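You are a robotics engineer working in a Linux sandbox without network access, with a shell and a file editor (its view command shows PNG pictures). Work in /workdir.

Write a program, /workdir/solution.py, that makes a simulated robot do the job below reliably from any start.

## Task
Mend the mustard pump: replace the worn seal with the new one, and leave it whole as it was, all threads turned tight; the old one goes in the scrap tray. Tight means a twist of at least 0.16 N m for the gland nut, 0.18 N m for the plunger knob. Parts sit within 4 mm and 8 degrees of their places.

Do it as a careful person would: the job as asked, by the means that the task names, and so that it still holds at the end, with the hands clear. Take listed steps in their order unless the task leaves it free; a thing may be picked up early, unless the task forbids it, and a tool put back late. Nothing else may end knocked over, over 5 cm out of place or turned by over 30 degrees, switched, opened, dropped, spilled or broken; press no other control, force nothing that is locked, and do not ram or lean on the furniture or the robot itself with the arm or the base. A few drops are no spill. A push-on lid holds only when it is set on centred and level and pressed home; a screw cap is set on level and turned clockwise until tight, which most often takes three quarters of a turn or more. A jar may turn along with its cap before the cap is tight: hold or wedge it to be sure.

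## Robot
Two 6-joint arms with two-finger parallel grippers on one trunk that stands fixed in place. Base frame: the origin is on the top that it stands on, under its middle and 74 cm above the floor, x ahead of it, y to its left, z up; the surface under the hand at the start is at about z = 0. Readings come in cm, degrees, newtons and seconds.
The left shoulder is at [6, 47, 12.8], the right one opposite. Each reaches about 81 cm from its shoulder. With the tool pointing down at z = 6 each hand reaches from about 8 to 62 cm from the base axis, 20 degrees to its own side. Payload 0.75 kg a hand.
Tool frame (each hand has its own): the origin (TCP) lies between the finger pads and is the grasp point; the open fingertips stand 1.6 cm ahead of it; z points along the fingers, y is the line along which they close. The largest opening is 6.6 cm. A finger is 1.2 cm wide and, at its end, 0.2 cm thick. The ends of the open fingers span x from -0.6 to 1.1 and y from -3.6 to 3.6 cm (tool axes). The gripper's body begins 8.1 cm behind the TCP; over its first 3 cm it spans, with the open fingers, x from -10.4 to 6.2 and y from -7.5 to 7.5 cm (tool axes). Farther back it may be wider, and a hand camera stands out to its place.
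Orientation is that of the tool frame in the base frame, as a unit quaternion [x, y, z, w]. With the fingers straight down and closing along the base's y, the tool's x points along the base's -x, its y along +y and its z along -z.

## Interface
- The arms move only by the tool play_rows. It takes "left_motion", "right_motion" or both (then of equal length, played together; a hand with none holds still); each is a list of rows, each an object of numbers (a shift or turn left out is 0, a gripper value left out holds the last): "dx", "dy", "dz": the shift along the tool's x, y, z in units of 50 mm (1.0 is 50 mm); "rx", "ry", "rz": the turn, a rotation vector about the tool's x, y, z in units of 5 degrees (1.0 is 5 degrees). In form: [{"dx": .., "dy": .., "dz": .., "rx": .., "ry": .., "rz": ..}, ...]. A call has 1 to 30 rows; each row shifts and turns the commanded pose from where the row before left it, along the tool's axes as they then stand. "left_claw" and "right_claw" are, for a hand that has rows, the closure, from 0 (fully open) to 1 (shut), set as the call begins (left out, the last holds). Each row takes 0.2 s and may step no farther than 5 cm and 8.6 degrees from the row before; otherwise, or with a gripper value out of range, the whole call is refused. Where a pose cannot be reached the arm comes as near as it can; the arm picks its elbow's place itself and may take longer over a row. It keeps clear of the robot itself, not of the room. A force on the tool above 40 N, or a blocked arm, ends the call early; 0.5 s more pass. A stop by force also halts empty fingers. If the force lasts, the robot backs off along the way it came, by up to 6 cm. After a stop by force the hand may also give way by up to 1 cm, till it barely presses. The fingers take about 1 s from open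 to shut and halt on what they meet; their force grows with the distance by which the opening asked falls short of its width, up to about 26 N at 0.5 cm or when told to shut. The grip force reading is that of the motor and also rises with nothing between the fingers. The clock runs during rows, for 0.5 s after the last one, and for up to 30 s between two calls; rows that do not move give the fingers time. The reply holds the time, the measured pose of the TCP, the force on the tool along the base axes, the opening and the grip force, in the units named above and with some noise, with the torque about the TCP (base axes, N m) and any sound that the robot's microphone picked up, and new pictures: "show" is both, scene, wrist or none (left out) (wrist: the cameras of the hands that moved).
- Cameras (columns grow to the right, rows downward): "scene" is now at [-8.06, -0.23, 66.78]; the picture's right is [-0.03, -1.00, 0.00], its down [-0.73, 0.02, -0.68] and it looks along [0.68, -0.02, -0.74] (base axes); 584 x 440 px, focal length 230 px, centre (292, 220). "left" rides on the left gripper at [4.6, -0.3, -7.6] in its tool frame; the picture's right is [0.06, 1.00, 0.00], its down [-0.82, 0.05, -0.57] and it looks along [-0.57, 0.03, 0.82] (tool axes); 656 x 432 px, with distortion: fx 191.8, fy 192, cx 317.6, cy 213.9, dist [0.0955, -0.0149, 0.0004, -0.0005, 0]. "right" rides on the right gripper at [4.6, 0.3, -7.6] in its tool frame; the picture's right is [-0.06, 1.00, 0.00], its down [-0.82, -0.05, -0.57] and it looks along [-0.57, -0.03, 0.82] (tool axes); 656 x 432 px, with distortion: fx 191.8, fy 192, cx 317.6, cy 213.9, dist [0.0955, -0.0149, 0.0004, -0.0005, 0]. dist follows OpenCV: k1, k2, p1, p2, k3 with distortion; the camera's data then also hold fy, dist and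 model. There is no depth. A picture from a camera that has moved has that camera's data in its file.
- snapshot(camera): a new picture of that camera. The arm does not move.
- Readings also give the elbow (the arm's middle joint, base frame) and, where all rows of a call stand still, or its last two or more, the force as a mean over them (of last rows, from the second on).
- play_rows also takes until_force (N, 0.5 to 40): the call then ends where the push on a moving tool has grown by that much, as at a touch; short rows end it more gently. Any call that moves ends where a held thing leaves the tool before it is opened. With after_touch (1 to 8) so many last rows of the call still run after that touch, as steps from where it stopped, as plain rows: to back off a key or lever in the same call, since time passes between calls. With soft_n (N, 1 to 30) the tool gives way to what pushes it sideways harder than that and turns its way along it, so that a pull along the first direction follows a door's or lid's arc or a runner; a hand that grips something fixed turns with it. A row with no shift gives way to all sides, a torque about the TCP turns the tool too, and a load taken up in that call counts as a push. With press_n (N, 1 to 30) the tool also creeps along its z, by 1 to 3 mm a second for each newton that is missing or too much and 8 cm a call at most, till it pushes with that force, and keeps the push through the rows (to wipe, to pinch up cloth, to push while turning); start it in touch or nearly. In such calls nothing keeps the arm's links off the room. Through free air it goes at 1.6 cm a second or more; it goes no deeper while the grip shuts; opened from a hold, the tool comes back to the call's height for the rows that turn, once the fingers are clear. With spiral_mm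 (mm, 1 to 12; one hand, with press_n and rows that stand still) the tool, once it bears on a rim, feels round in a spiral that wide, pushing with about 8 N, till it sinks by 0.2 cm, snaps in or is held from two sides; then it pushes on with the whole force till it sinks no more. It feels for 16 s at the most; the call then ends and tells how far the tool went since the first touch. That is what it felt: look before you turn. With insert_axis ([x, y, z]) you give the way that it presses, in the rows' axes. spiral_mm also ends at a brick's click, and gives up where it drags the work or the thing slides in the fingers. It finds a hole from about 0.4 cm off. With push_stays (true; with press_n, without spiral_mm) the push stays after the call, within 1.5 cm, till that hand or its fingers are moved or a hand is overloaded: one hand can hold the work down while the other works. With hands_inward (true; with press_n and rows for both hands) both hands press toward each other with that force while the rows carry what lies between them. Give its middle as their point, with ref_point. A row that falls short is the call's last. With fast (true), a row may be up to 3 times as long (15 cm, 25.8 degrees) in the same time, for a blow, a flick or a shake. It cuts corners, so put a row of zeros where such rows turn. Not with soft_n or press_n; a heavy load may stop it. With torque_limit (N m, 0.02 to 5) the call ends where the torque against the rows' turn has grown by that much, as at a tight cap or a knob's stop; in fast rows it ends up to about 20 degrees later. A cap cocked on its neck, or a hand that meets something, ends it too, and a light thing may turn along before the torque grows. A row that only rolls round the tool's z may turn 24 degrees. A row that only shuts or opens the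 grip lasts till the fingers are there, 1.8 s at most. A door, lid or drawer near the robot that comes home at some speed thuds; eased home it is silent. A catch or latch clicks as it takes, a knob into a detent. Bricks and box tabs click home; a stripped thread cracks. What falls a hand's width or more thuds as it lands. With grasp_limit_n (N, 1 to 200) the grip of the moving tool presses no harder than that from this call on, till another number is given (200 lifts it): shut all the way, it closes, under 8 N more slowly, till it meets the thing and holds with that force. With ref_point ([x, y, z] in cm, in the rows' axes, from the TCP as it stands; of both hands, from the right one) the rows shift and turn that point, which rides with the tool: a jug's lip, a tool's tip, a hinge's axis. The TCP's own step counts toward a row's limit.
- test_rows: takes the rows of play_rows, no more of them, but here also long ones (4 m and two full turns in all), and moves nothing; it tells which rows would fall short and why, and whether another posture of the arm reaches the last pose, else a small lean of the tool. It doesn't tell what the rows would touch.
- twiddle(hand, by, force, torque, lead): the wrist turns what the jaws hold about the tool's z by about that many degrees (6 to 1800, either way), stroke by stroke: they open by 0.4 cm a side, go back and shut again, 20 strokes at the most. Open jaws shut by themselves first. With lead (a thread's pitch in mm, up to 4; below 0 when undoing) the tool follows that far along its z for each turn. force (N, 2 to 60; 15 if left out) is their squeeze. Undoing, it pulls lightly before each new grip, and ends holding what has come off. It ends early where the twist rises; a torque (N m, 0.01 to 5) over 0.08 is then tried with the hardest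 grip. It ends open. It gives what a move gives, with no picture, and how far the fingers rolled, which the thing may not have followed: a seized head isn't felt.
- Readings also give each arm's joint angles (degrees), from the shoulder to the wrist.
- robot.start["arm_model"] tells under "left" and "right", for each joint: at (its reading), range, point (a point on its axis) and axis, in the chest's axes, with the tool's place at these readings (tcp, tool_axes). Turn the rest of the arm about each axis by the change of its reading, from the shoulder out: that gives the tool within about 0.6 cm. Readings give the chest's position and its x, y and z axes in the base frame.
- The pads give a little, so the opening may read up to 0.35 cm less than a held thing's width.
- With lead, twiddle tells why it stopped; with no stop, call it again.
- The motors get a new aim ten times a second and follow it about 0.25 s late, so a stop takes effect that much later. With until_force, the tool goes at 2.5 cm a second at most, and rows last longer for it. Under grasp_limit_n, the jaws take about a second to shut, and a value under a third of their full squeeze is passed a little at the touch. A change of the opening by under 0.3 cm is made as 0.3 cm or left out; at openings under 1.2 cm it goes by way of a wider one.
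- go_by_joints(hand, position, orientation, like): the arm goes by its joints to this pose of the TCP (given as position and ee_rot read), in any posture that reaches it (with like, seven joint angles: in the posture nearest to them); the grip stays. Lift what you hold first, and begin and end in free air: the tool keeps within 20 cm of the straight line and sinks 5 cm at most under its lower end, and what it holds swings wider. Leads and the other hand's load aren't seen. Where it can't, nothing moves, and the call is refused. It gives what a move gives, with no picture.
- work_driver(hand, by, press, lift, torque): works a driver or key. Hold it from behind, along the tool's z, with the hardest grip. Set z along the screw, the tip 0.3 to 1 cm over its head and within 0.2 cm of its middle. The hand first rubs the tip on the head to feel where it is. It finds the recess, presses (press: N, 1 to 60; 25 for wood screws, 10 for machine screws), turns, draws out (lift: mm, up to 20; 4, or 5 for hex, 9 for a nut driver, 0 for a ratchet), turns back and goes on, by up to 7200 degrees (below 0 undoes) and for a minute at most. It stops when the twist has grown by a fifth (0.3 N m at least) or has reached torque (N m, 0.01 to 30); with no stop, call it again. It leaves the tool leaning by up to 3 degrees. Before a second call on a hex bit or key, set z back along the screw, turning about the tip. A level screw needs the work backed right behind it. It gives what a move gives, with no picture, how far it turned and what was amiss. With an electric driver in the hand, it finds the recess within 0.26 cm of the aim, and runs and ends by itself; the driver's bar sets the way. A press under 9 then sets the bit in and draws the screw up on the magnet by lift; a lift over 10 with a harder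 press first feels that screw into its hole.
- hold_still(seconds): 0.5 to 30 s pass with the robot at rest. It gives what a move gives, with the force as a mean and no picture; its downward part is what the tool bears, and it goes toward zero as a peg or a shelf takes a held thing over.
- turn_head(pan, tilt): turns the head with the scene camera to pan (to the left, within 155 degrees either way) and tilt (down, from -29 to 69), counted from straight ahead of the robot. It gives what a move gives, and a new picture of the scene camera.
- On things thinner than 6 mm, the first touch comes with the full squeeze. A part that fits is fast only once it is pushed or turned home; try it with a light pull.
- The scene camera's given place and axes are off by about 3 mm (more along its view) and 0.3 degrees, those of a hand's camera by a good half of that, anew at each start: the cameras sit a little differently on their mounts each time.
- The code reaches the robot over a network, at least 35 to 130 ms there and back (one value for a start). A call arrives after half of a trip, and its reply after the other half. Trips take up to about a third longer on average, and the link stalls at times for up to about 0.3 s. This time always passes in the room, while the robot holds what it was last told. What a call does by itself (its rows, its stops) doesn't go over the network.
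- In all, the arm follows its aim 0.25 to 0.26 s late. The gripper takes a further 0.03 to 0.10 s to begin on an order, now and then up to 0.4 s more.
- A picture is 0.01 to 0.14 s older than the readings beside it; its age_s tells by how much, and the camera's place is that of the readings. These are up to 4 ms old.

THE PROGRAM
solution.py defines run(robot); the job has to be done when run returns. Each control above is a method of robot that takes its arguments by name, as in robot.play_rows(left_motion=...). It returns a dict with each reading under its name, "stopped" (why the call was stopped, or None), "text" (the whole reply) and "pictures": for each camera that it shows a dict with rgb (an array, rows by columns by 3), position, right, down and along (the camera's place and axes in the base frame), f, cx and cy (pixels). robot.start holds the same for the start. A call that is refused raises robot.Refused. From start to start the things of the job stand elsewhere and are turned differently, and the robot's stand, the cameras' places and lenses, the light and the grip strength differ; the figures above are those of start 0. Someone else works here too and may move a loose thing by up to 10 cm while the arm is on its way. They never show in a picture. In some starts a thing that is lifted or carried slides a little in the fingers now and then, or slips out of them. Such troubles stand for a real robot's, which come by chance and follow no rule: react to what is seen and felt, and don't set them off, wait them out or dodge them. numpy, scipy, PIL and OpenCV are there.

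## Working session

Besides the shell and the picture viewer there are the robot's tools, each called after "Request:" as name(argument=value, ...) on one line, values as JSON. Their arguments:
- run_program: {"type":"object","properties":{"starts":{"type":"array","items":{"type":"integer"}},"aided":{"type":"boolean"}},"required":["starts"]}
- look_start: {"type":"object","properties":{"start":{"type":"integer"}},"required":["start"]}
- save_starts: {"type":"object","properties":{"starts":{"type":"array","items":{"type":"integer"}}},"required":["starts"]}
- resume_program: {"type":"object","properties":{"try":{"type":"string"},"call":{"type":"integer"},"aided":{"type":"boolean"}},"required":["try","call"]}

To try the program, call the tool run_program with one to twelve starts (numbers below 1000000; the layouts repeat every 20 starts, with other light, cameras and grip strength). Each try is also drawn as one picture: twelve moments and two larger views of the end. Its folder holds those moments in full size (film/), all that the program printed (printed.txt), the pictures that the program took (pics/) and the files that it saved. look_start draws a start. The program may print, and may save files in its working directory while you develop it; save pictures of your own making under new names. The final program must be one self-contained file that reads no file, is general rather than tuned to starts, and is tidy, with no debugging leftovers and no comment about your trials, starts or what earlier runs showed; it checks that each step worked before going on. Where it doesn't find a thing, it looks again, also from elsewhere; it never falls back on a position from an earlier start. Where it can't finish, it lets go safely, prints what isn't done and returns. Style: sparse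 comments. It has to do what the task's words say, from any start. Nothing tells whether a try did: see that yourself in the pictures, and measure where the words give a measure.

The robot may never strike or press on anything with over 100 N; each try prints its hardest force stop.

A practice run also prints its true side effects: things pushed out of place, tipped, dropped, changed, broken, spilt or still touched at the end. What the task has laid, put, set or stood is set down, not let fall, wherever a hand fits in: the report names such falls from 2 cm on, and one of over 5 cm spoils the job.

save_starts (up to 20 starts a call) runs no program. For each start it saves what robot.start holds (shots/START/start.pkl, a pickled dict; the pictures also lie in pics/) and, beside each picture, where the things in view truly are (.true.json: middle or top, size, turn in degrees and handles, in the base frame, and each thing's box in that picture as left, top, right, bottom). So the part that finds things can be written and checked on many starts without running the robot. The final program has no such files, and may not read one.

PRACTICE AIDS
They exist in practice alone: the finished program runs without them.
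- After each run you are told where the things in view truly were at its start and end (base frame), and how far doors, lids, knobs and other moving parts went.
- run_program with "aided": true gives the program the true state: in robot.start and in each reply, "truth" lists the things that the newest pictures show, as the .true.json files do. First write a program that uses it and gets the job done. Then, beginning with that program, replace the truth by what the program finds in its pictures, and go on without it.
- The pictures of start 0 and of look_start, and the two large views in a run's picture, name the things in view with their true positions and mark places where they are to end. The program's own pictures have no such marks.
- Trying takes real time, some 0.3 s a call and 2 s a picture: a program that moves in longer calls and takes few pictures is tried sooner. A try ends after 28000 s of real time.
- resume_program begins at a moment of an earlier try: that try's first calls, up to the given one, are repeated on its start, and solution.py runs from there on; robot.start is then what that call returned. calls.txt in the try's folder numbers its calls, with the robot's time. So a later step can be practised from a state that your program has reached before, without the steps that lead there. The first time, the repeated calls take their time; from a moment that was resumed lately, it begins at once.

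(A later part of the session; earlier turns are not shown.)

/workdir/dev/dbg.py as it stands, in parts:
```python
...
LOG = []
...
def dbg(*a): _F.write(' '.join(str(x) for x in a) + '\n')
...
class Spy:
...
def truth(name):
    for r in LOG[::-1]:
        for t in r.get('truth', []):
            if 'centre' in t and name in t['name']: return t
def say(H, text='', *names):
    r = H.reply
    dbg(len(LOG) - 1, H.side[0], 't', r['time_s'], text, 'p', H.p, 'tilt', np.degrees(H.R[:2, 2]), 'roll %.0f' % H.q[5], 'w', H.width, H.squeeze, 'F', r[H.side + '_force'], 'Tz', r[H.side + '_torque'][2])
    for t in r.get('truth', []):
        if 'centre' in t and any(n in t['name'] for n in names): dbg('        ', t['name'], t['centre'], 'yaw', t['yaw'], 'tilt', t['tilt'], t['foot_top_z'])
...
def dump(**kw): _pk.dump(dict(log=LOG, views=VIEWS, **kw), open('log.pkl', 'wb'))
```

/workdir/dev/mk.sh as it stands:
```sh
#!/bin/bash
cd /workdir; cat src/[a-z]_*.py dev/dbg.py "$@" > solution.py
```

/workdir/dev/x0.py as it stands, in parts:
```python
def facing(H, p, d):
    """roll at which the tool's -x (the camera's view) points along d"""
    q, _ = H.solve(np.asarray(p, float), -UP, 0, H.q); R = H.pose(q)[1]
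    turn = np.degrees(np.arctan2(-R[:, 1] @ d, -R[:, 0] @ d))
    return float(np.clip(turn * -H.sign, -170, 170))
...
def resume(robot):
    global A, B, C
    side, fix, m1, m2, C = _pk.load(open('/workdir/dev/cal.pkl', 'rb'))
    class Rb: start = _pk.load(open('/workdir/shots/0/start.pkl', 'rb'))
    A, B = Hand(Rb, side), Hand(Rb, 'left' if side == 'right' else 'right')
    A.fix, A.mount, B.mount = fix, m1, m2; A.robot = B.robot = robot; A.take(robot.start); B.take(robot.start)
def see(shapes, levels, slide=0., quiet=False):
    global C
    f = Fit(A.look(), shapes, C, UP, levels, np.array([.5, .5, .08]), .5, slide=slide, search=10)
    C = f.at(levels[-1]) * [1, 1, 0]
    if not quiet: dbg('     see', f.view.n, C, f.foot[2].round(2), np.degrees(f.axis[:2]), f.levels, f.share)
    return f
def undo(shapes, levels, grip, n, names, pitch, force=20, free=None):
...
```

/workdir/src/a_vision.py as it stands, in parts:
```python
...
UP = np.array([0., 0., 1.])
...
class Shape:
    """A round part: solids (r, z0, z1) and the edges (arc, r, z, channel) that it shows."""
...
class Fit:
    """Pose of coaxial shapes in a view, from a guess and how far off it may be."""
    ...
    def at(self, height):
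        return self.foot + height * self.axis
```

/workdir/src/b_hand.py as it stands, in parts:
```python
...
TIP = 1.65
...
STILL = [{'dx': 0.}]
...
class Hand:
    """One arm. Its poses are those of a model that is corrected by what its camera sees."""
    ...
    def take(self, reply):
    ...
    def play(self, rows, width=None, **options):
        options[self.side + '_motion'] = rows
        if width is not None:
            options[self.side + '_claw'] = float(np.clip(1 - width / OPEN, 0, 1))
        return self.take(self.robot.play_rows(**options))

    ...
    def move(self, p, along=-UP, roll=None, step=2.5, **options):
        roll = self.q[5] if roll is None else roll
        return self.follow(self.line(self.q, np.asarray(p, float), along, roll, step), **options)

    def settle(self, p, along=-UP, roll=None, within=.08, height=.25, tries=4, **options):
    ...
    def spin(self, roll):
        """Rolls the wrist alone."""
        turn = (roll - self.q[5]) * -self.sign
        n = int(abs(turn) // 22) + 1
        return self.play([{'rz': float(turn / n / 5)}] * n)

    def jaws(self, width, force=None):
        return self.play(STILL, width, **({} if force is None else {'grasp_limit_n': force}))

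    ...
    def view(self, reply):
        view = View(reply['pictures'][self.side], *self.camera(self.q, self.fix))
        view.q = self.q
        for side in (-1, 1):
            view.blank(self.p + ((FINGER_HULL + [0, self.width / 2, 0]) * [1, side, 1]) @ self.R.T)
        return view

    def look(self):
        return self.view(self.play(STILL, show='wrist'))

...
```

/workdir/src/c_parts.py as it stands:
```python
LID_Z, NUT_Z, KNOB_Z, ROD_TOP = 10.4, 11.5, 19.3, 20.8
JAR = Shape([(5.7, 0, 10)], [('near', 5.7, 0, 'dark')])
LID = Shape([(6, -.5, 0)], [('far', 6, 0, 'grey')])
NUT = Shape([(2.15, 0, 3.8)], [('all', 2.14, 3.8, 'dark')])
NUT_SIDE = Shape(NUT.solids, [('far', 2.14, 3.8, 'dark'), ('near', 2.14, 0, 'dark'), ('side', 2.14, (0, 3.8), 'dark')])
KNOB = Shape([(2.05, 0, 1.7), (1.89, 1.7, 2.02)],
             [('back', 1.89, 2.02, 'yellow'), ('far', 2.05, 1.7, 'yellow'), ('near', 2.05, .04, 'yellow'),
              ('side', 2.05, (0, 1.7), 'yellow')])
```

View /tmp/m.png

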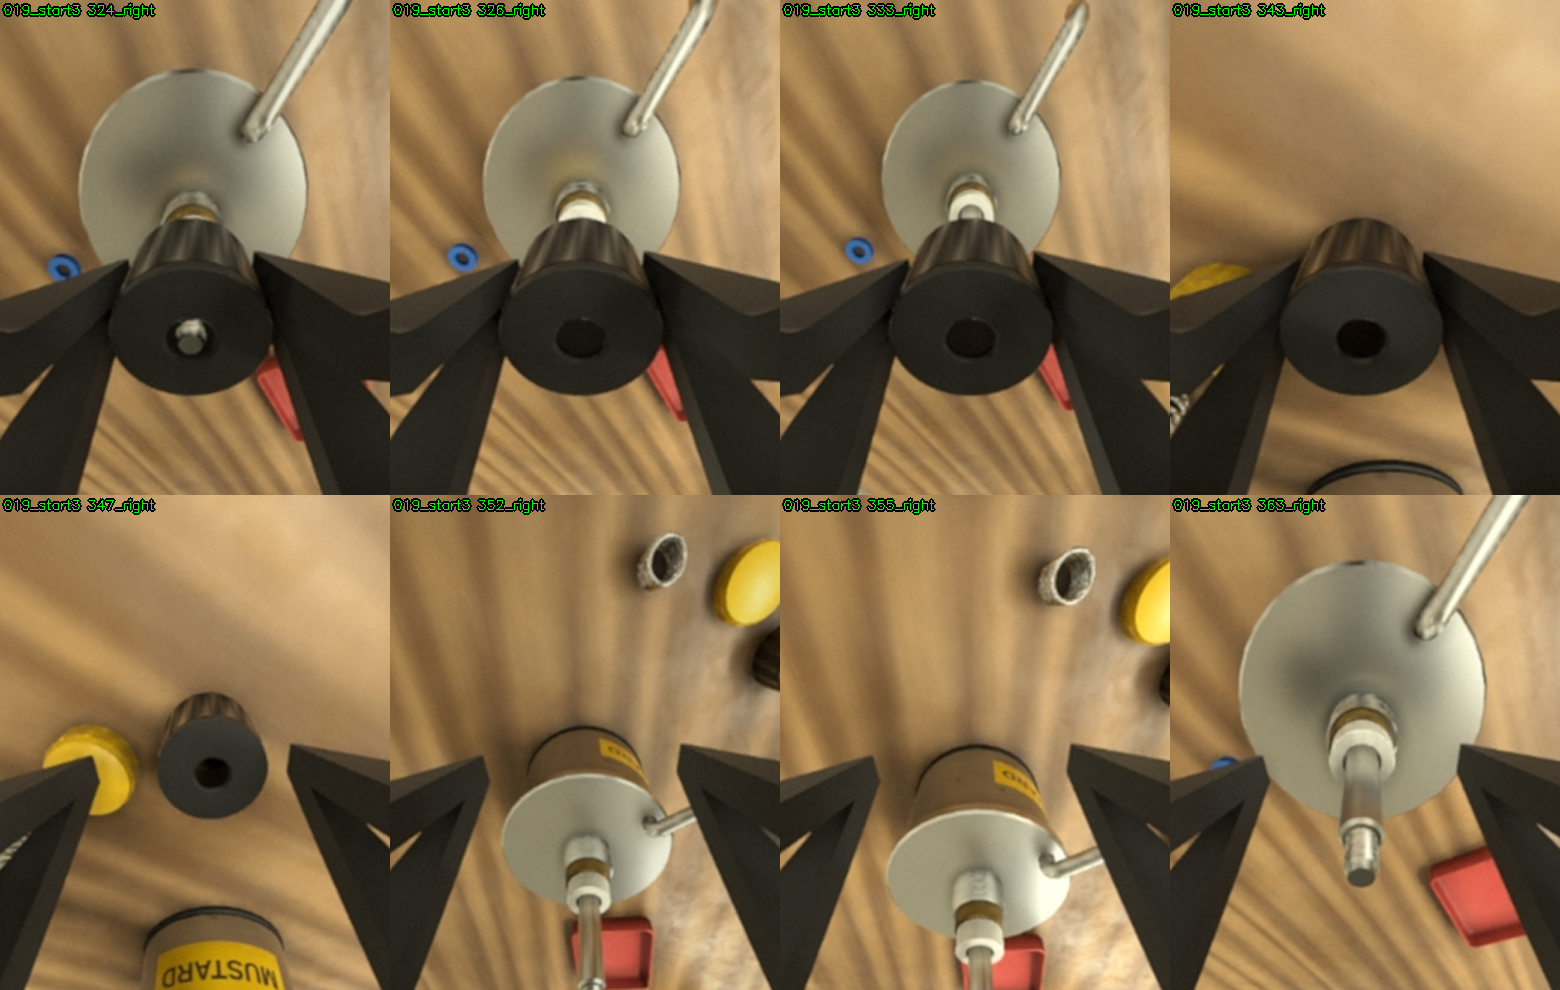

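```bash
cd /workdir && cat >> src/c_parts.py <<'E'
def ring(r, h, channel):
    return Shape([(r, 0, h)], [('far', r, h, channel), ('near', r, 0, channel), ('side', r, (0, h), channel)])


BUSH = ring(1.25, 1.2, 'light')
SEAL = ring(1.35, 1., 'blue')
SPRING = ring(1.08, 4., 'grey')


E
cat > dev/x3.py <<'E'
N = ('gland', 'pump', 'bush', 'seal')
def park(xy, z, names):
    xy = np.array([*xy, 0.]); roll = facing(A, xy + 10 * UP, C - xy)
    A.move(xy + UP * A.p[2]); A.move(xy + UP * (z + 2), roll=roll); A.look()
    A.settle(xy + UP * (z + .4), step=1); A.move(xy + UP * (z - .1), step=.3); say(A, 'down', *names)
    A.jaws(A.width + 1.2); A.move(xy + UP * (z + 4)); A.look(); say(A, 'parked', *names); A.move(xy + UP * 24)
def lift(z0, names):
    for h in (z0 + 1.5, z0 + 4.5):
        A.move(C + UP * h, step=.7); A.look(); say(A, 'lift', *names)
    A.settle(C + UP * 24.2, step=.7, tries=2); A.look(); say(A, 'lift', *names)
def pick(name, shape, grip, force):
    c = np.array(truth(name)['centre']) * [1, 1, 0]; roll = facing(A, c + 10 * UP, C - c)
    A.move(c + 24 * UP); A.move(c + UP * (shape.height + 4), roll=roll); A.jaws(2 * shape.radius + 1.6)
    for z in (shape.height + 2, grip):
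        f = Fit(A.look(), [shape], c, UP, shift=np.array([1, 1, .1]), tilt=.5, search=20); c = f.foot * [1, 1, 0]; dbg('    part', f.view.n, f.foot, f.share)
        A.settle(c + UP * z, step=1)
    A.jaws(0, force); say(A, 'grip', name); A.move(c + UP * 8)
    f = Fit(A.look(), [shape], A.p + A.R[:, 2] * grip, -A.R[:, 2], shift=.2, tilt=2); off = A.R.T @ (f.foot - A.p)
    dbg('    held', f.view.n, off, np.degrees(A.R.T @ f.axis)[:2], f.share); say(A, 'held', name)
    A.move(c + 24 * UP, roll=0); return off
def thread(off, seat, names, shapes=[LID], levels=[LID_Z]):
    A.move(C + UP * 24.2 + A.R[:, 0] * 3.); see(shapes, levels)
    for z in (21.4, 20.2, 18.7, 17, seat + 1, seat + .3, seat - .2):
        p = C + UP * z - A.R @ off
        A.settle(p, step=.5, tries=4 if z > 20 else 1); A.look(); say(A, 'foot %.1f err %s' % (z, A.p - p), *names)
def run(robot):
    robot = Spy(robot); resume(robot)
    z = undo([LID, NUT], [LID_Z, 12.35], 2.6, 3, (), .2)
    A.spin(0); f = see([LID, NUT], [LID_Z, z], [0, .3])
    A.settle(f.at(12.7 + 2.2)); A.jaws(0, 20); say(A, 'grip')
    A.settle(C + UP * 24.4, step=.7, tries=2); park((8, -14), 2.2, ('gland',))
    for name, z, xy in (('bush', 13.7, (29, -22.5)), ('worn', 12.7, (34, -19))):
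        A.move(C + UP * 24, roll=0); A.settle(C + UP * 18.5, tries=2); see([LID], [LID_Z]); A.jaws(4)
        A.settle(C + UP * (z + TIP + .25), step=1); see([LID], [LID_Z]); A.jaws(0, 12); say(A, 'grip', name); A.look()
        lift(z + 1.9, (name, 'pump')); park(xy, 1.9, (name,))
    A.move(C + UP * 24, roll=0); A.settle(C + UP * 19, tries=2); A.look(); A.move(C + UP * 24)
    dump()
    off = pick('bush', BUSH, 1.9, 12); thread(off, 12.7, ('bush', 'pump')); A.jaws(4); A.look(); say(A, 'released', 'bush', 'pump')
    dump()
E
dev/mk.sh dev/x0.py dev/x3.py
```

```text
(no output)
```

Request:
resume_program(try="017_start3", call=243, aided=true)

```text
start 3: the program ran to its end; ended at 527 s after 137 calls; force stops 0; side effects: none; picture: runs/020_start3/film.png
truly, at the start (base frame, cm): new seal middle [38.2, -7.8, 0.5], turned 36.0 degrees; return spring middle [24.5, -8.0, 17.3], turned -90.0 degrees; gland nut middle [24.5, -8.0, 13.4], turned -90.0 degrees; plunger knob middle [24.5, -8.0, 20.4], turned -90.0 degrees; scrap tray top [21.5, 20.0, 0.4], turned -90.0 degrees; mustard pump middle [22.3, -8.0, 10.4], turned -90.0 degrees; peg board middle [21.5, -32.0, 0.8], turned -90.0 degrees; leaflet middle [52.4, -36.6, 13.3], turned -104.0 degrees
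truly, at the end (base frame, cm): new seal middle [38.2, -7.8, 0.5], turned 36.0 degrees; guide bush middle [23.7, -8.5, 13.3], turned -72.0 degrees; return spring middle [18.1, -23.8, 2.0], turned -79.0 degrees; gland nut middle [7.6, -13.4, 1.9], turned -31.0 degrees; plunger knob middle [11.6, -22.1, 1.1], turned -57.0 degrees; worn seal middle [34.0, -19.1, 0.5], turned 8.0 degrees; scrap tray top [21.5, 20.0, 0.4], turned -90.0 degrees; mustard pump middle [21.7, -9.5, 10.4], turned -61.0 degrees; peg board middle [21.5, -32.0, 0.8], turned -90.0 degrees; scrap tray middle [21.5, 20.0, 1.3], turned -90.0 degrees; leaflet middle [52.4, -36.6, 13.3], turned -104.0 degrees
```

```bash
cd /workdir; cat runs/020*/dbg.txt | tail -n +12| cut -c1-200 | sed 's/ Tz.*//'; ls runs/020*/pics | grep png | tr '\n' ' '
```

```text
19 r t 379.3 turned p [23.75 -8.4  15.45] tilt [-0.17  0.15] roll -150 w 4.22 18.8 F [-4.8, -10.0, -3.2]
     see 22 [23.77 -8.38  0.  ] 0.06 [-0.26  0.28] [10.4  12.81] [0.89 0.83]
27 r t 387.6 grip p [23.76 -8.28 14.96] tilt [0.14 0.08] roll -0 w 4.25 19.0 F [-1.3, -2.8, 4.8]
36 r t 401.0 down p [  7.94 -13.61   2.79] tilt [-0.03  1.19] roll 68 w 4.25 19.4 F [-5.2, -4.4, 22.7]
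         gland nut [7.5, -13.4, 2.5] yaw -34.0 tilt 1 [0.5, 4.5]
39 r t 403.8 parked p [  8.21 -14.12   5.98] tilt [-0.55 -0.29] roll 66 w 5.46 0.0 F [1.1, 0.9, -7.2]
         gland nut [7.6, -13.4, 1.9] yaw -31.0 tilt 0 [0.0, 3.8]
     see 44 [23.78 -8.42  0.  ] 0.05 [ 0.13 -0.1 ] [10.4] [0.9]
     see 50 [23.78 -8.41  0.  ] 0.09 [-0.02 -0.27] [10.4] [0.85]
51 r t 419.6 grip p [23.82 -8.37 15.93] tilt [0.14 0.51] roll -1 w 2.42 9.6 F [2.3, 6.5, 1.2]
         guide bush [23.8, -8.4, 14.3] yaw -60.0 tilt 0 [13.7, 14.9]
54 r t 422.4 lift p [23.68 -8.47 17.18] tilt [-0.05 -0.39] roll -0 w 2.42 9.8 F [3.8, 6.8, -0.1]
         guide bush [23.7, -8.4, 15.6] yaw -64.0 tilt 1 [14.9, 16.2]
         mustard pump [21.7, -9.5, 10.4] yaw -61.0 tilt 0 [0.0, 20.8]
56 r t 424.9 lift p [23.67 -8.41 19.81] tilt [-0.66 -0.52] roll -1 w 2.39 9.9 F [0.4, 0.4, -5.5]
         guide bush [23.7, -8.4, 18.2] yaw -65.0 tilt 1 [17.5, 18.8]
         mustard pump [21.7, -9.5, 10.4] yaw -61.0 tilt 0 [0.0, 20.8]
59 r t 428.8 lift p [23.79 -8.47 24.47] tilt [0.04 0.28] roll -1 w 2.39 10.1 F [-0.9, -0.8, -1.9]
         guide bush [23.8, -8.4, 22.8] yaw -65.0 tilt 0 [22.2, 23.4]
         mustard pump [21.7, -9.5, 10.4] yaw -61.0 tilt 0 [0.0, 20.8]
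65 r t 436.8 down p [ 29.09 -22.38   1.89] tilt [0.09 0.23] roll -64 w 2.39 10.5 F [-7.2, -8.1, 14.4]
         guide bush [28.9, -22.5, 0.6] yaw -26.0 tilt 0 [0.0, 1.2]
68 r t 439.5 parked p [ 28.33 -22.48   5.75] tilt [-1.24 -0.32] roll -63 w 3.56 0.0 F [-0.1, 0.2, -6.5]
         guide bush [28.9, -22.5, 0.6] yaw -26.0 tilt 0 [0.0, 1.2]
     see 73 [23.76 -8.4   0.  ] 0.06 [ 0.03 -0.06] [10.4] [0.85]
     see 77 [23.8 -8.4  0. ] 0.1 [-0.1  -0.36] [10.4] [0.84]
78 r t 454.0 grip p [23.79 -8.5  14.71] tilt [0.03 0.04] roll -0 w 2.64 10.1 F [3.0, 5.2, 0.1]
         worn seal [23.7, -8.5, 13.2] yaw -62.0 tilt 0 [12.7, 13.7]
81 r t 456.5 lift p [23.81 -8.43 15.71] tilt [-0.13 -0.12] roll -0 w 2.64 10.0 F [0.1, 0.8, -6.5]
         worn seal [23.8, -8.4, 14.2] yaw -62.0 tilt 0 [13.7, 14.7]
         mustard pump [21.7, -9.5, 10.4] yaw -61.0 tilt 0 [0.0, 20.8]
83 r t 459.0 lift p [23.72 -8.39 18.87] tilt [-0.3  -0.44] roll 0 w 2.64 9.4 F [0.5, -1.4, -6.1]
         worn seal [23.7, -8.3, 17.4] yaw -62.0 tilt 0 [16.9, 17.9]
         mustard pump [21.7, -9.5, 10.4] yaw -61.0 tilt 0 [0.0, 20.8]
85 r t 462.0 lift p [23.76 -8.44 24.38] tilt [-0.04 -0.11] roll -0 w 2.64 10.0 F [-0.7, -2.2, -5.4]
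         worn seal [23.8, -8.4, 22.9] yaw -62.0 tilt 1 [22.4, 23.4]
         mustard pump [21.7, -9.5, 10.4] yaw -61.0 tilt 0 [0.0, 20.8]
92 r t 471.4 down p [ 34.19 -18.89   1.98] tilt [0.31 0.48] roll -91 w 2.64 10.4 F [1.6, 0.9, 16.7]
         worn seal [34.0, -19.1, 0.5] yaw 8.0 tilt 0 [0.0, 1.0]
95 r t 474.2 parked p [ 33.81 -19.1    5.62] tilt [-0.59 -0.8 ] roll -90 w 3.84 0.0 F [1.6, 0.4, -6.4]
         worn seal [34.0, -19.1, 0.5] yaw 8.0 tilt 0 [0.0, 1.0]
    part 105 [ 29.05 -22.28   0.05] [0.97]
    part 108 [ 29.06 -22.28   0.06] [0.98]
113 r t 500.6 grip p [ 29.17 -22.31   1.9 ] tilt [-0.03  0.32] roll -63 w 2.39 9.9 F [-1.2, -2.8, 12.7]
         guide bush [28.9, -22.4, 0.6] yaw -26.0 tilt 0 [0.0, 1.2]
    held 115 [-0.05 -0.01  1.77] [ 0.02 -0.01] [0.84]
115 r t 502.6 held p [ 28.91 -22.24   8.03] tilt [ 0.27 -0.05] roll -63 w 2.36 9.9 F [1.7, 0.0, -6.9]
         guide bush [28.8, -22.4, 6.8] yaw -25.0 tilt 1 [6.2, 7.4]
     see 118 [23.76 -8.45  0.  ] 0.03 [0.   0.05] [10.4] [0.72]
123 r t 513.1 foot 21.4 err [-0.02 -0.03 -0.18] p [23.71 -8.49 22.99] tilt [-0.04 -0.1 ] roll 1 w 2.36 9.9 F [4.0, 9.7, 1.8]
         guide bush [23.7, -8.5, 21.7] yaw -72.0 tilt 0 [21.1, 22.3]
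         mustard pump [21.7, -9.5, 10.4] yaw -61.0 tilt 0 [0.0, 20.8]
125 r t 515.1 foot 20.2 err [-0.03 -0.01 -0.15] p [23.69 -8.5  21.81] tilt [-0.04 -0.11] roll 1 w 2.36 9.8 F [6.4, 14.1, 3.5]
         guide bush [23.7, -8.5, 20.6] yaw -72.0 tilt 0 [19.9, 21.2]
         mustard pump [21.7, -9.5, 10.4] yaw -61.0 tilt 0 [0.0, 20.8]
127 r t 517.0 foot 18.7 err [-0.03 -0.05  0.68] p [23.69 -8.54 21.14] tilt [0.52 1.1 ] roll 1 w 2.36 10.2 F [4.4, 9.6, 8.1]
         guide bush [23.7, -8.5, 19.9] yaw -72.0 tilt 1 [19.2, 20.5]
         mustard pump [21.7, -9.5, 10.4] yaw -61.0 tilt 0 [0.0, 20.8]
129 r t 519.4 foot 17.0 err [-0.02  0.07 -0.37] p [23.69 -8.46 18.39] tilt [-0.13 -0.23] roll 1 w 2.36 9.2 F [-0.3, 2.4, 4.8]
         guide bush [23.7, -8.5, 17.1] yaw -72.0 tilt 0 [16.5, 17.7]
         mustard pump [21.7, -9.5, 10.4] yaw -61.0 tilt 0 [0.0, 20.8]
131 r t 522.0 foot 13.7 err [-0.    0.02 -0.39] p [23.73 -8.46 15.08] tilt [-0.23 -0.37] roll 1 w 2.36 10.2 F [0.4, 2.5, 5.4]
         guide bush [23.7, -8.5, 13.8] yaw -72.0 tilt 0 [13.2, 14.4]
         mustard pump [21.7, -9.5, 10.4] yaw -61.0 tilt 0 [0.0, 20.8]
133 r t 523.6 foot 13.0 err [-0.01  0.05 -0.16] p [23.72 -8.44 14.61] tilt [-0.28 -0.45] roll 1 w 2.36 9.8 F [0.9, 1.1, 4.5]
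         guide bush [23.7, -8.5, 13.3] yaw -72.0 tilt 0 [12.7, 13.9]
         mustard pump [21.7, -9.5, 10.4] yaw -61.0 tilt 0 [0.0, 20.8]
135 r t 525.2 foot 12.5 err [-0.02  0.    0.32] p [23.71 -8.48 14.59] tilt [0.23 0.63] roll 1 w 2.36 10.0 F [4.8, 10.6, 5.6]
         guide bush [23.7, -8.5, 13.3] yaw -72.0 tilt 1 [12.7, 13.9]
         mustard pump [21.7, -9.5, 10.4] yaw -61.0 tilt 0 [0.0, 20.8]
137 r t 527.0 released p [23.17 -8.23 14.59] tilt [0.12 0.73] roll 2 w 3.94 0.0 F [3.0, 9.4, 3.9]
         guide bush [23.7, -8.5, 13.3] yaw -72.0 tilt 0 [12.7, 13.9]
         mustard pump [21.7, -9.5, 10.4] yaw -61.0 tilt 0 [0.0, 20.8]
287_right.png 293_right.png 300_right.png 309_right.png 319_right.png 327_right.png 332_right.png 338_right.png 340_right.png 342_right.png 344_right.png 348_right.png 351_right.png 357_right.png 362_right.png 367_right.png 369_right.png 371_right.png 373_right.png 375_right.png 378_right.png 386_right.png 391_right.png 396_right.png 399_right.png 407_right.png 410_right.png 415_right.png 417_right.png 419_right.png 421_right.png 423_right.png 425_right.png 428_right.png 430_right.png 
```

```bash
cd /workdir && cat > dev/x4.py <<'E'
def run(robot):
    robot = Spy(robot)
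    for s in ('left', 'right'):
        H = Hand(robot, s); H.take(LOG[-1]); H.move([26, 47 * H.sign, 33], roll=0, step=4); say(H)
    H.play(STILL, show='both')
    dump()
E
dev/mk.sh dev/x4.py
```

```text
(no output)
```

Request:
run_program(starts=[20,21,22,23,24,25,26,27,28,29], aided=true)

```text
start 20: the program ran to its end; ended at 6 s after 3 calls; force stops 0; side effects: none; picture: runs/021_start20/film.png
truly, at the start (base frame, cm): new seal middle [36.1, -32.2, 0.5], turned -52.0 degrees; return spring middle [29.5, -3.0, 17.3], turned -90.0 degrees; gland nut middle [29.5, -3.0, 13.4], turned -90.0 degrees; plunger knob middle [29.5, -3.0, 20.4], turned -90.0 degrees; scrap tray top [26.5, 25.0, 0.4], turned -90.0 degrees; mustard pump middle [27.3, -3.0, 10.4], turned -90.0 degrees; peg board middle [26.5, -27.0, 0.8], turned -90.0 degrees; scrap tray middle [26.5, 25.0, 1.3], turned -90.0 degrees; leaflet middle [60.4, -23.6, 13.3], turned -98.0 degrees
truly, at the end (base frame, cm): new seal middle [36.1, -32.2, 0.5], turned -52.0 degrees; return spring middle [29.5, -3.0, 17.3], turned -90.0 degrees; gland nut middle [29.5, -3.0, 13.4], turned -90.0 degrees; plunger knob middle [29.5, -3.0, 20.4], turned -90.0 degrees; scrap tray top [26.5, 25.0, 0.4], turned -90.0 degrees; peg board middle [26.5, -27.0, 0.8], turned -90.0 degrees; scrap tray middle [26.5, 25.0, 1.3], turned -90.0 degrees

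start 21: the program ran to its end; ended at 9 s after 3 calls; force stops 0; side effects: none; picture: runs/021_start21/film.png
truly, at the start (base frame, cm): new seal middle [12.9, -19.4, 0.5], turned 132.0 degrees; return spring middle [29.5, -3.0, 17.3], turned -90.0 degrees; gland nut middle [29.5, -3.0, 13.4], turned -90.0 degrees; plunger knob middle [29.5, -3.0, 20.4], turned -90.0 degrees; scrap tray top [26.5, 25.0, 0.4], turned -90.0 degrees; mustard pump middle [27.3, -3.0, 10.4], turned -90.0 degrees; peg board middle [26.5, -27.0, 0.8], turned -90.0 degrees; scrap tray middle [26.5, 25.0, 1.3], turned -90.0 degrees
truly, at the end (base frame, cm): new seal middle [12.9, -19.4, 0.5], turned 132.0 degrees; return spring middle [29.5, -3.0, 17.3], turned -90.0 degrees; gland nut middle [29.5, -3.0, 13.4], turned -90.0 degrees; plunger knob middle [29.5, -3.0, 20.4], turned -90.0 degrees; scrap tray top [26.5, 25.0, 0.4], turned -90.0 degrees; peg board middle [26.5, -27.0, 0.8], turned -90.0 degrees; scrap tray middle [26.5, 25.0, 1.3], turned -90.0 degrees

start 22: the program ran to its end; ended at 9 s after 3 calls; force stops 0; side effects: none; picture: runs/021_start22/film.png
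truly, at the start (base frame, cm): new seal middle [34.2, -11.4, 0.5], turned 93.0 degrees; return spring middle [29.5, 2.0, 17.3], turned -90.0 degrees; gland nut middle [29.5, 2.0, 13.4], turned -90.0 degrees; plunger knob middle [29.5, 2.0, 20.4], turned -90.0 degrees; scrap tray top [26.5, 30.0, 0.4], turned -90.0 degrees; mustard pump middle [27.3, 2.0, 10.4], turned -90.0 degrees; peg board middle [26.5, -22.0, 0.8], turned -90.0 degrees; scrap tray middle [26.5, 30.0, 1.3], turned -90.0 degrees
truly, at the end (base frame, cm): new seal middle [34.2, -11.4, 0.5], turned 93.0 degrees; return spring middle [29.5, 2.0, 17.3], turned -90.0 degrees; gland nut middle [29.5, 2.0, 13.4], turned -90.0 degrees; plunger knob middle [29.5, 2.0, 20.4], turned -90.0 degrees; scrap tray top [26.5, 30.0, 0.4], turned -90.0 degrees; scrap tray middle [26.5, 30.0, 1.3], turned -90.0 degrees; peg board middle [26.5, -22.0, 0.8], turned -90.0 degrees

start 23: the program ran to its end; ended at 5 s after 3 calls; force stops 0; side effects: none; picture: runs/021_start23/film.png
truly, at the start (base frame, cm): new seal middle [38.2, -7.8, 0.5], turned 36.0 degrees; return spring middle [24.5, -8.0, 17.3], turned -90.0 degrees; gland nut middle [24.5, -8.0, 13.4], turned -90.0 degrees; plunger knob middle [24.5, -8.0, 20.4], turned -90.0 degrees; scrap tray top [21.5, 20.0, 0.4], turned -90.0 degrees; mustard pump middle [22.3, -8.0, 10.4], turned -90.0 degrees; peg board middle [21.5, -32.0, 0.8], turned -90.0 degrees; leaflet middle [52.4, -36.6, 13.3], turned -104.0 degrees; scrap tray middle [21.5, 20.0, 1.3], turned -90.0 degrees
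truly, at the end (base frame, cm): new seal middle [38.2, -7.8, 0.5], turned 36.0 degrees; return spring middle [24.5, -8.0, 17.3], turned -90.0 degrees; gland nut middle [24.5, -8.0, 13.4], turned -90.0 degrees; plunger knob middle [24.5, -8.0, 20.4], turned -90.0 degrees; scrap tray top [21.5, 20.0, 0.4], turned -90.0 degrees; peg board middle [21.5, -32.0, 0.8], turned -90.0 degrees; leaflet middle [52.4, -36.6, 13.3], turned -104.0 degrees; scrap tray middle [21.5, 20.0, 1.3], turned -90.0 degrees

start 24: the program ran to its end; ended at 9 s after 3 calls; force stops 0; side effects: none; picture: runs/021_start24/film.png
truly, at the start (base frame, cm): new seal middle [17.8, -15.2, 0.5], turned -150.0 degrees; return spring middle [29.5, 2.0, 17.3], turned -90.0 degrees; gland nut middle [29.5, 2.0, 13.4], turned -90.0 degrees; plunger knob middle [29.5, 2.0, 20.4], turned -90.0 degrees; scrap tray top [26.5, 30.0, 0.4], turned -90.0 degrees; mustard pump middle [27.3, 2.0, 10.4], turned -90.0 degrees; peg board middle [26.5, -22.0, 0.8], turned -90.0 degrees; scrap tray middle [26.5, 30.0, 1.3], turned -90.0 degrees; leaflet middle [46.3, -34.8, 13.3], turned -78.0 degrees
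truly, at the end (base frame, cm): new seal middle [17.8, -15.2, 0.5], turned -150.0 degrees; return spring middle [29.5, 2.0, 17.3], turned -90.0 degrees; gland nut middle [29.5, 2.0, 13.4], turned -90.0 degrees; plunger knob middle [29.5, 2.0, 20.4], turned -90.0 degrees; scrap tray top [26.5, 30.0, 0.4], turned -90.0 degrees; leaflet middle [46.3, -34.8, 13.3], turned -78.0 degrees; scrap tray middle [26.5, 30.0, 1.3], turned -90.0 degrees; peg board middle [26.5, -22.0, 0.8], turned -90.0 degrees

start 25: the program ran to its end; ended at 6 s after 3 calls; force stops 0; side effects: none; picture: runs/021_start25/film.png
truly, at the start (base frame, cm): new seal middle [20.4, -27.4, 1.3], turned -35.0 degrees; return spring middle [29.5, -8.0, 17.3], turned -90.0 degrees; gland nut middle [29.5, -8.0, 13.4], turned -90.0 degrees; plunger knob middle [29.5, -8.0, 20.4], turned -90.0 degrees; scrap tray top [26.5, 20.0, 0.4], turned -90.0 degrees; mustard pump middle [27.3, -8.0, 10.4], turned -90.0 degrees; peg board middle [22.6, -30.3, 0.8], turned -80.0 degrees; leaflet middle [45.0, -39.1, 13.3], turned -88.0 degrees; scrap tray middle [26.5, 20.0, 1.3], turned -90.0 degrees
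truly, at the end (base frame, cm): new seal middle [20.4, -27.4, 1.3], turned -35.0 degrees; return spring middle [29.5, -8.0, 17.3], turned -90.0 degrees; gland nut middle [29.5, -8.0, 13.4], turned -90.0 degrees; plunger knob middle [29.5, -8.0, 20.4], turned -90.0 degrees; scrap tray top [26.5, 20.0, 0.4], turned -90.0 degrees; leaflet middle [45.0, -39.1, 13.3], turned -88.0 degrees; peg board middle [22.6, -30.3, 0.8], turned -80.0 degrees; scrap tray middle [26.5, 20.0, 1.3], turned -90.0 degrees

start 26: the program ran to its end; ended at 5 s after 3 calls; force stops 0; side effects: none; picture: runs/021_start26/film.png
truly, at the start (base frame, cm): new seal middle [34.7, -3.4, 0.5], turned -117.0 degrees; return spring middle [24.5, 2.0, 17.3], turned -90.0 degrees; gland nut middle [24.5, 2.0, 13.4], turned -90.0 degrees; plunger knob middle [24.5, 2.0, 20.4], turned -90.0 degrees; scrap tray top [21.5, 30.0, 0.4], turned -90.0 degrees; mustard pump middle [22.3, 2.0, 10.4], turned -90.0 degrees; scrap tray middle [21.5, 30.0, 1.3], turned -90.0 degrees; leaflet middle [52.2, -29.9, 13.3], turned -105.0 degrees; peg board middle [21.5, -22.0, 0.8], turned -90.0 degrees
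truly, at the end (base frame, cm): new seal middle [34.7, -3.4, 0.5], turned -117.0 degrees; return spring middle [24.5, 2.0, 17.3], turned -90.0 degrees; gland nut middle [24.5, 2.0, 13.4], turned -90.0 degrees; plunger knob middle [24.5, 2.0, 20.4], turned -90.0 degrees; scrap tray top [21.5, 30.0, 0.4], turned -90.0 degrees; scrap tray middle [21.5, 30.0, 1.3], turned -90.0 degrees; leaflet middle [52.2, -29.9, 13.3], turned -105.0 degrees; peg board middle [21.5, -22.0, 0.8], turned -90.0 degrees

start 27: the program ran to its end; ended at 9 s after 3 calls; force stops 0; side effects: none; picture: runs/021_start27/film.png
truly, at the start (base frame, cm): new seal middle [22.8, -29.5, 0.5], turned 41.0 degrees; return spring middle [29.5, 2.0, 17.3], turned -90.0 degrees; gland nut middle [29.5, 2.0, 13.4], turned -90.0 degrees; plunger knob middle [29.5, 2.0, 20.4], turned -90.0 degrees; scrap tray top [26.5, 30.0, 0.4], turned -90.0 degrees; mustard pump middle [27.3, 2.0, 10.4], turned -90.0 degrees; peg board middle [26.5, -22.0, 0.8], turned -90.0 degrees; scrap tray middle [26.5, 30.0, 1.3], turned -90.0 degrees
truly, at the end (base frame, cm): new seal middle [22.8, -29.5, 0.5], turned 41.0 degrees; return spring middle [29.5, 2.0, 17.3], turned -90.0 degrees; gland nut middle [29.5, 2.0, 13.4], turned -90.0 degrees; plunger knob middle [29.5, 2.0, 20.4], turned -90.0 degrees; scrap tray top [26.5, 30.0, 0.4], turned -90.0 degrees; scrap tray middle [26.5, 30.0, 1.3], turned -90.0 degrees; peg board middle [26.5, -22.0, 0.8], turned -90.0 degrees

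start 28: the program ran to its end; ended at 9 s after 3 calls; force stops 0; side effects: none; picture: runs/021_start28/film.png
truly, at the start (base frame, cm): new seal middle [30.5, -16.2, 0.5], turned -64.0 degrees; return spring middle [29.5, -3.0, 17.3], turned -90.0 degrees; gland nut middle [29.5, -3.0, 13.4], turned -90.0 degrees; plunger knob middle [29.5, -3.0, 20.4], turned -90.0 degrees; scrap tray top [26.5, 25.0, 0.4], turned -90.0 degrees; mustard pump middle [27.3, -3.0, 10.4], turned -90.0 degrees; scrap tray middle [26.5, 25.0, 1.3], turned -90.0 degrees; peg board middle [26.5, -27.0, 0.8], turned -90.0 degrees
truly, at the end (base frame, cm): new seal middle [30.5, -16.2, 0.5], turned -64.0 degrees; return spring middle [29.5, -3.0, 17.3], turned -90.0 degrees; gland nut middle [29.5, -3.0, 13.4], turned -90.0 degrees; plunger knob middle [29.5, -3.0, 20.4], turned -90.0 degrees; scrap tray top [26.5, 25.0, 0.4], turned -90.0 degrees; peg board middle [26.5, -27.0, 0.8], turned -90.0 degrees; scrap tray middle [26.5, 25.0, 1.3], turned -90.0 degrees; leaflet middle [60.5, -35.5, 13.3], turned -78.0 degrees

start 29: the program ran to its end; ended at 6 s after 3 calls; force stops 0; side effects: none; picture: runs/021_start29/film.png
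truly, at the start (base frame, cm): new seal middle [42.6, -33.5, 0.5], turned 122.0 degrees; return spring middle [29.5, -8.0, 17.3], turned -90.0 degrees; gland nut middle [29.5, -8.0, 13.4], turned -90.0 degrees; plunger knob middle [29.5, -8.0, 20.4], turned -90.0 degrees; scrap tray top [26.5, 20.0, 0.4], turned -90.0 degrees; mustard pump middle [27.3, -8.0, 10.4], turned -90.0 degrees; peg board middle [26.5, -32.0, 0.8], turned -90.0 degrees; scrap tray middle [26.5, 20.0, 1.3], turned -90.0 degrees
truly, at the end (base frame, cm): new seal middle [42.6, -33.5, 0.5], turned 122.0 degrees; return spring middle [29.5, -8.0, 17.3], turned -90.0 degrees; gland nut middle [29.5, -8.0, 13.4], turned -90.0 degrees; plunger knob middle [29.5, -8.0, 20.4], turned -90.0 degrees; scrap tray top [26.5, 20.0, 0.4], turned -90.0 degrees; peg board middle [26.5, -32.0, 0.8], turned -90.0 degrees; scrap tray middle [26.5, 20.0, 1.3], turned -90.0 degrees; leaflet middle [62.3, -37.0, 13.3], turned -83.0 degrees
```

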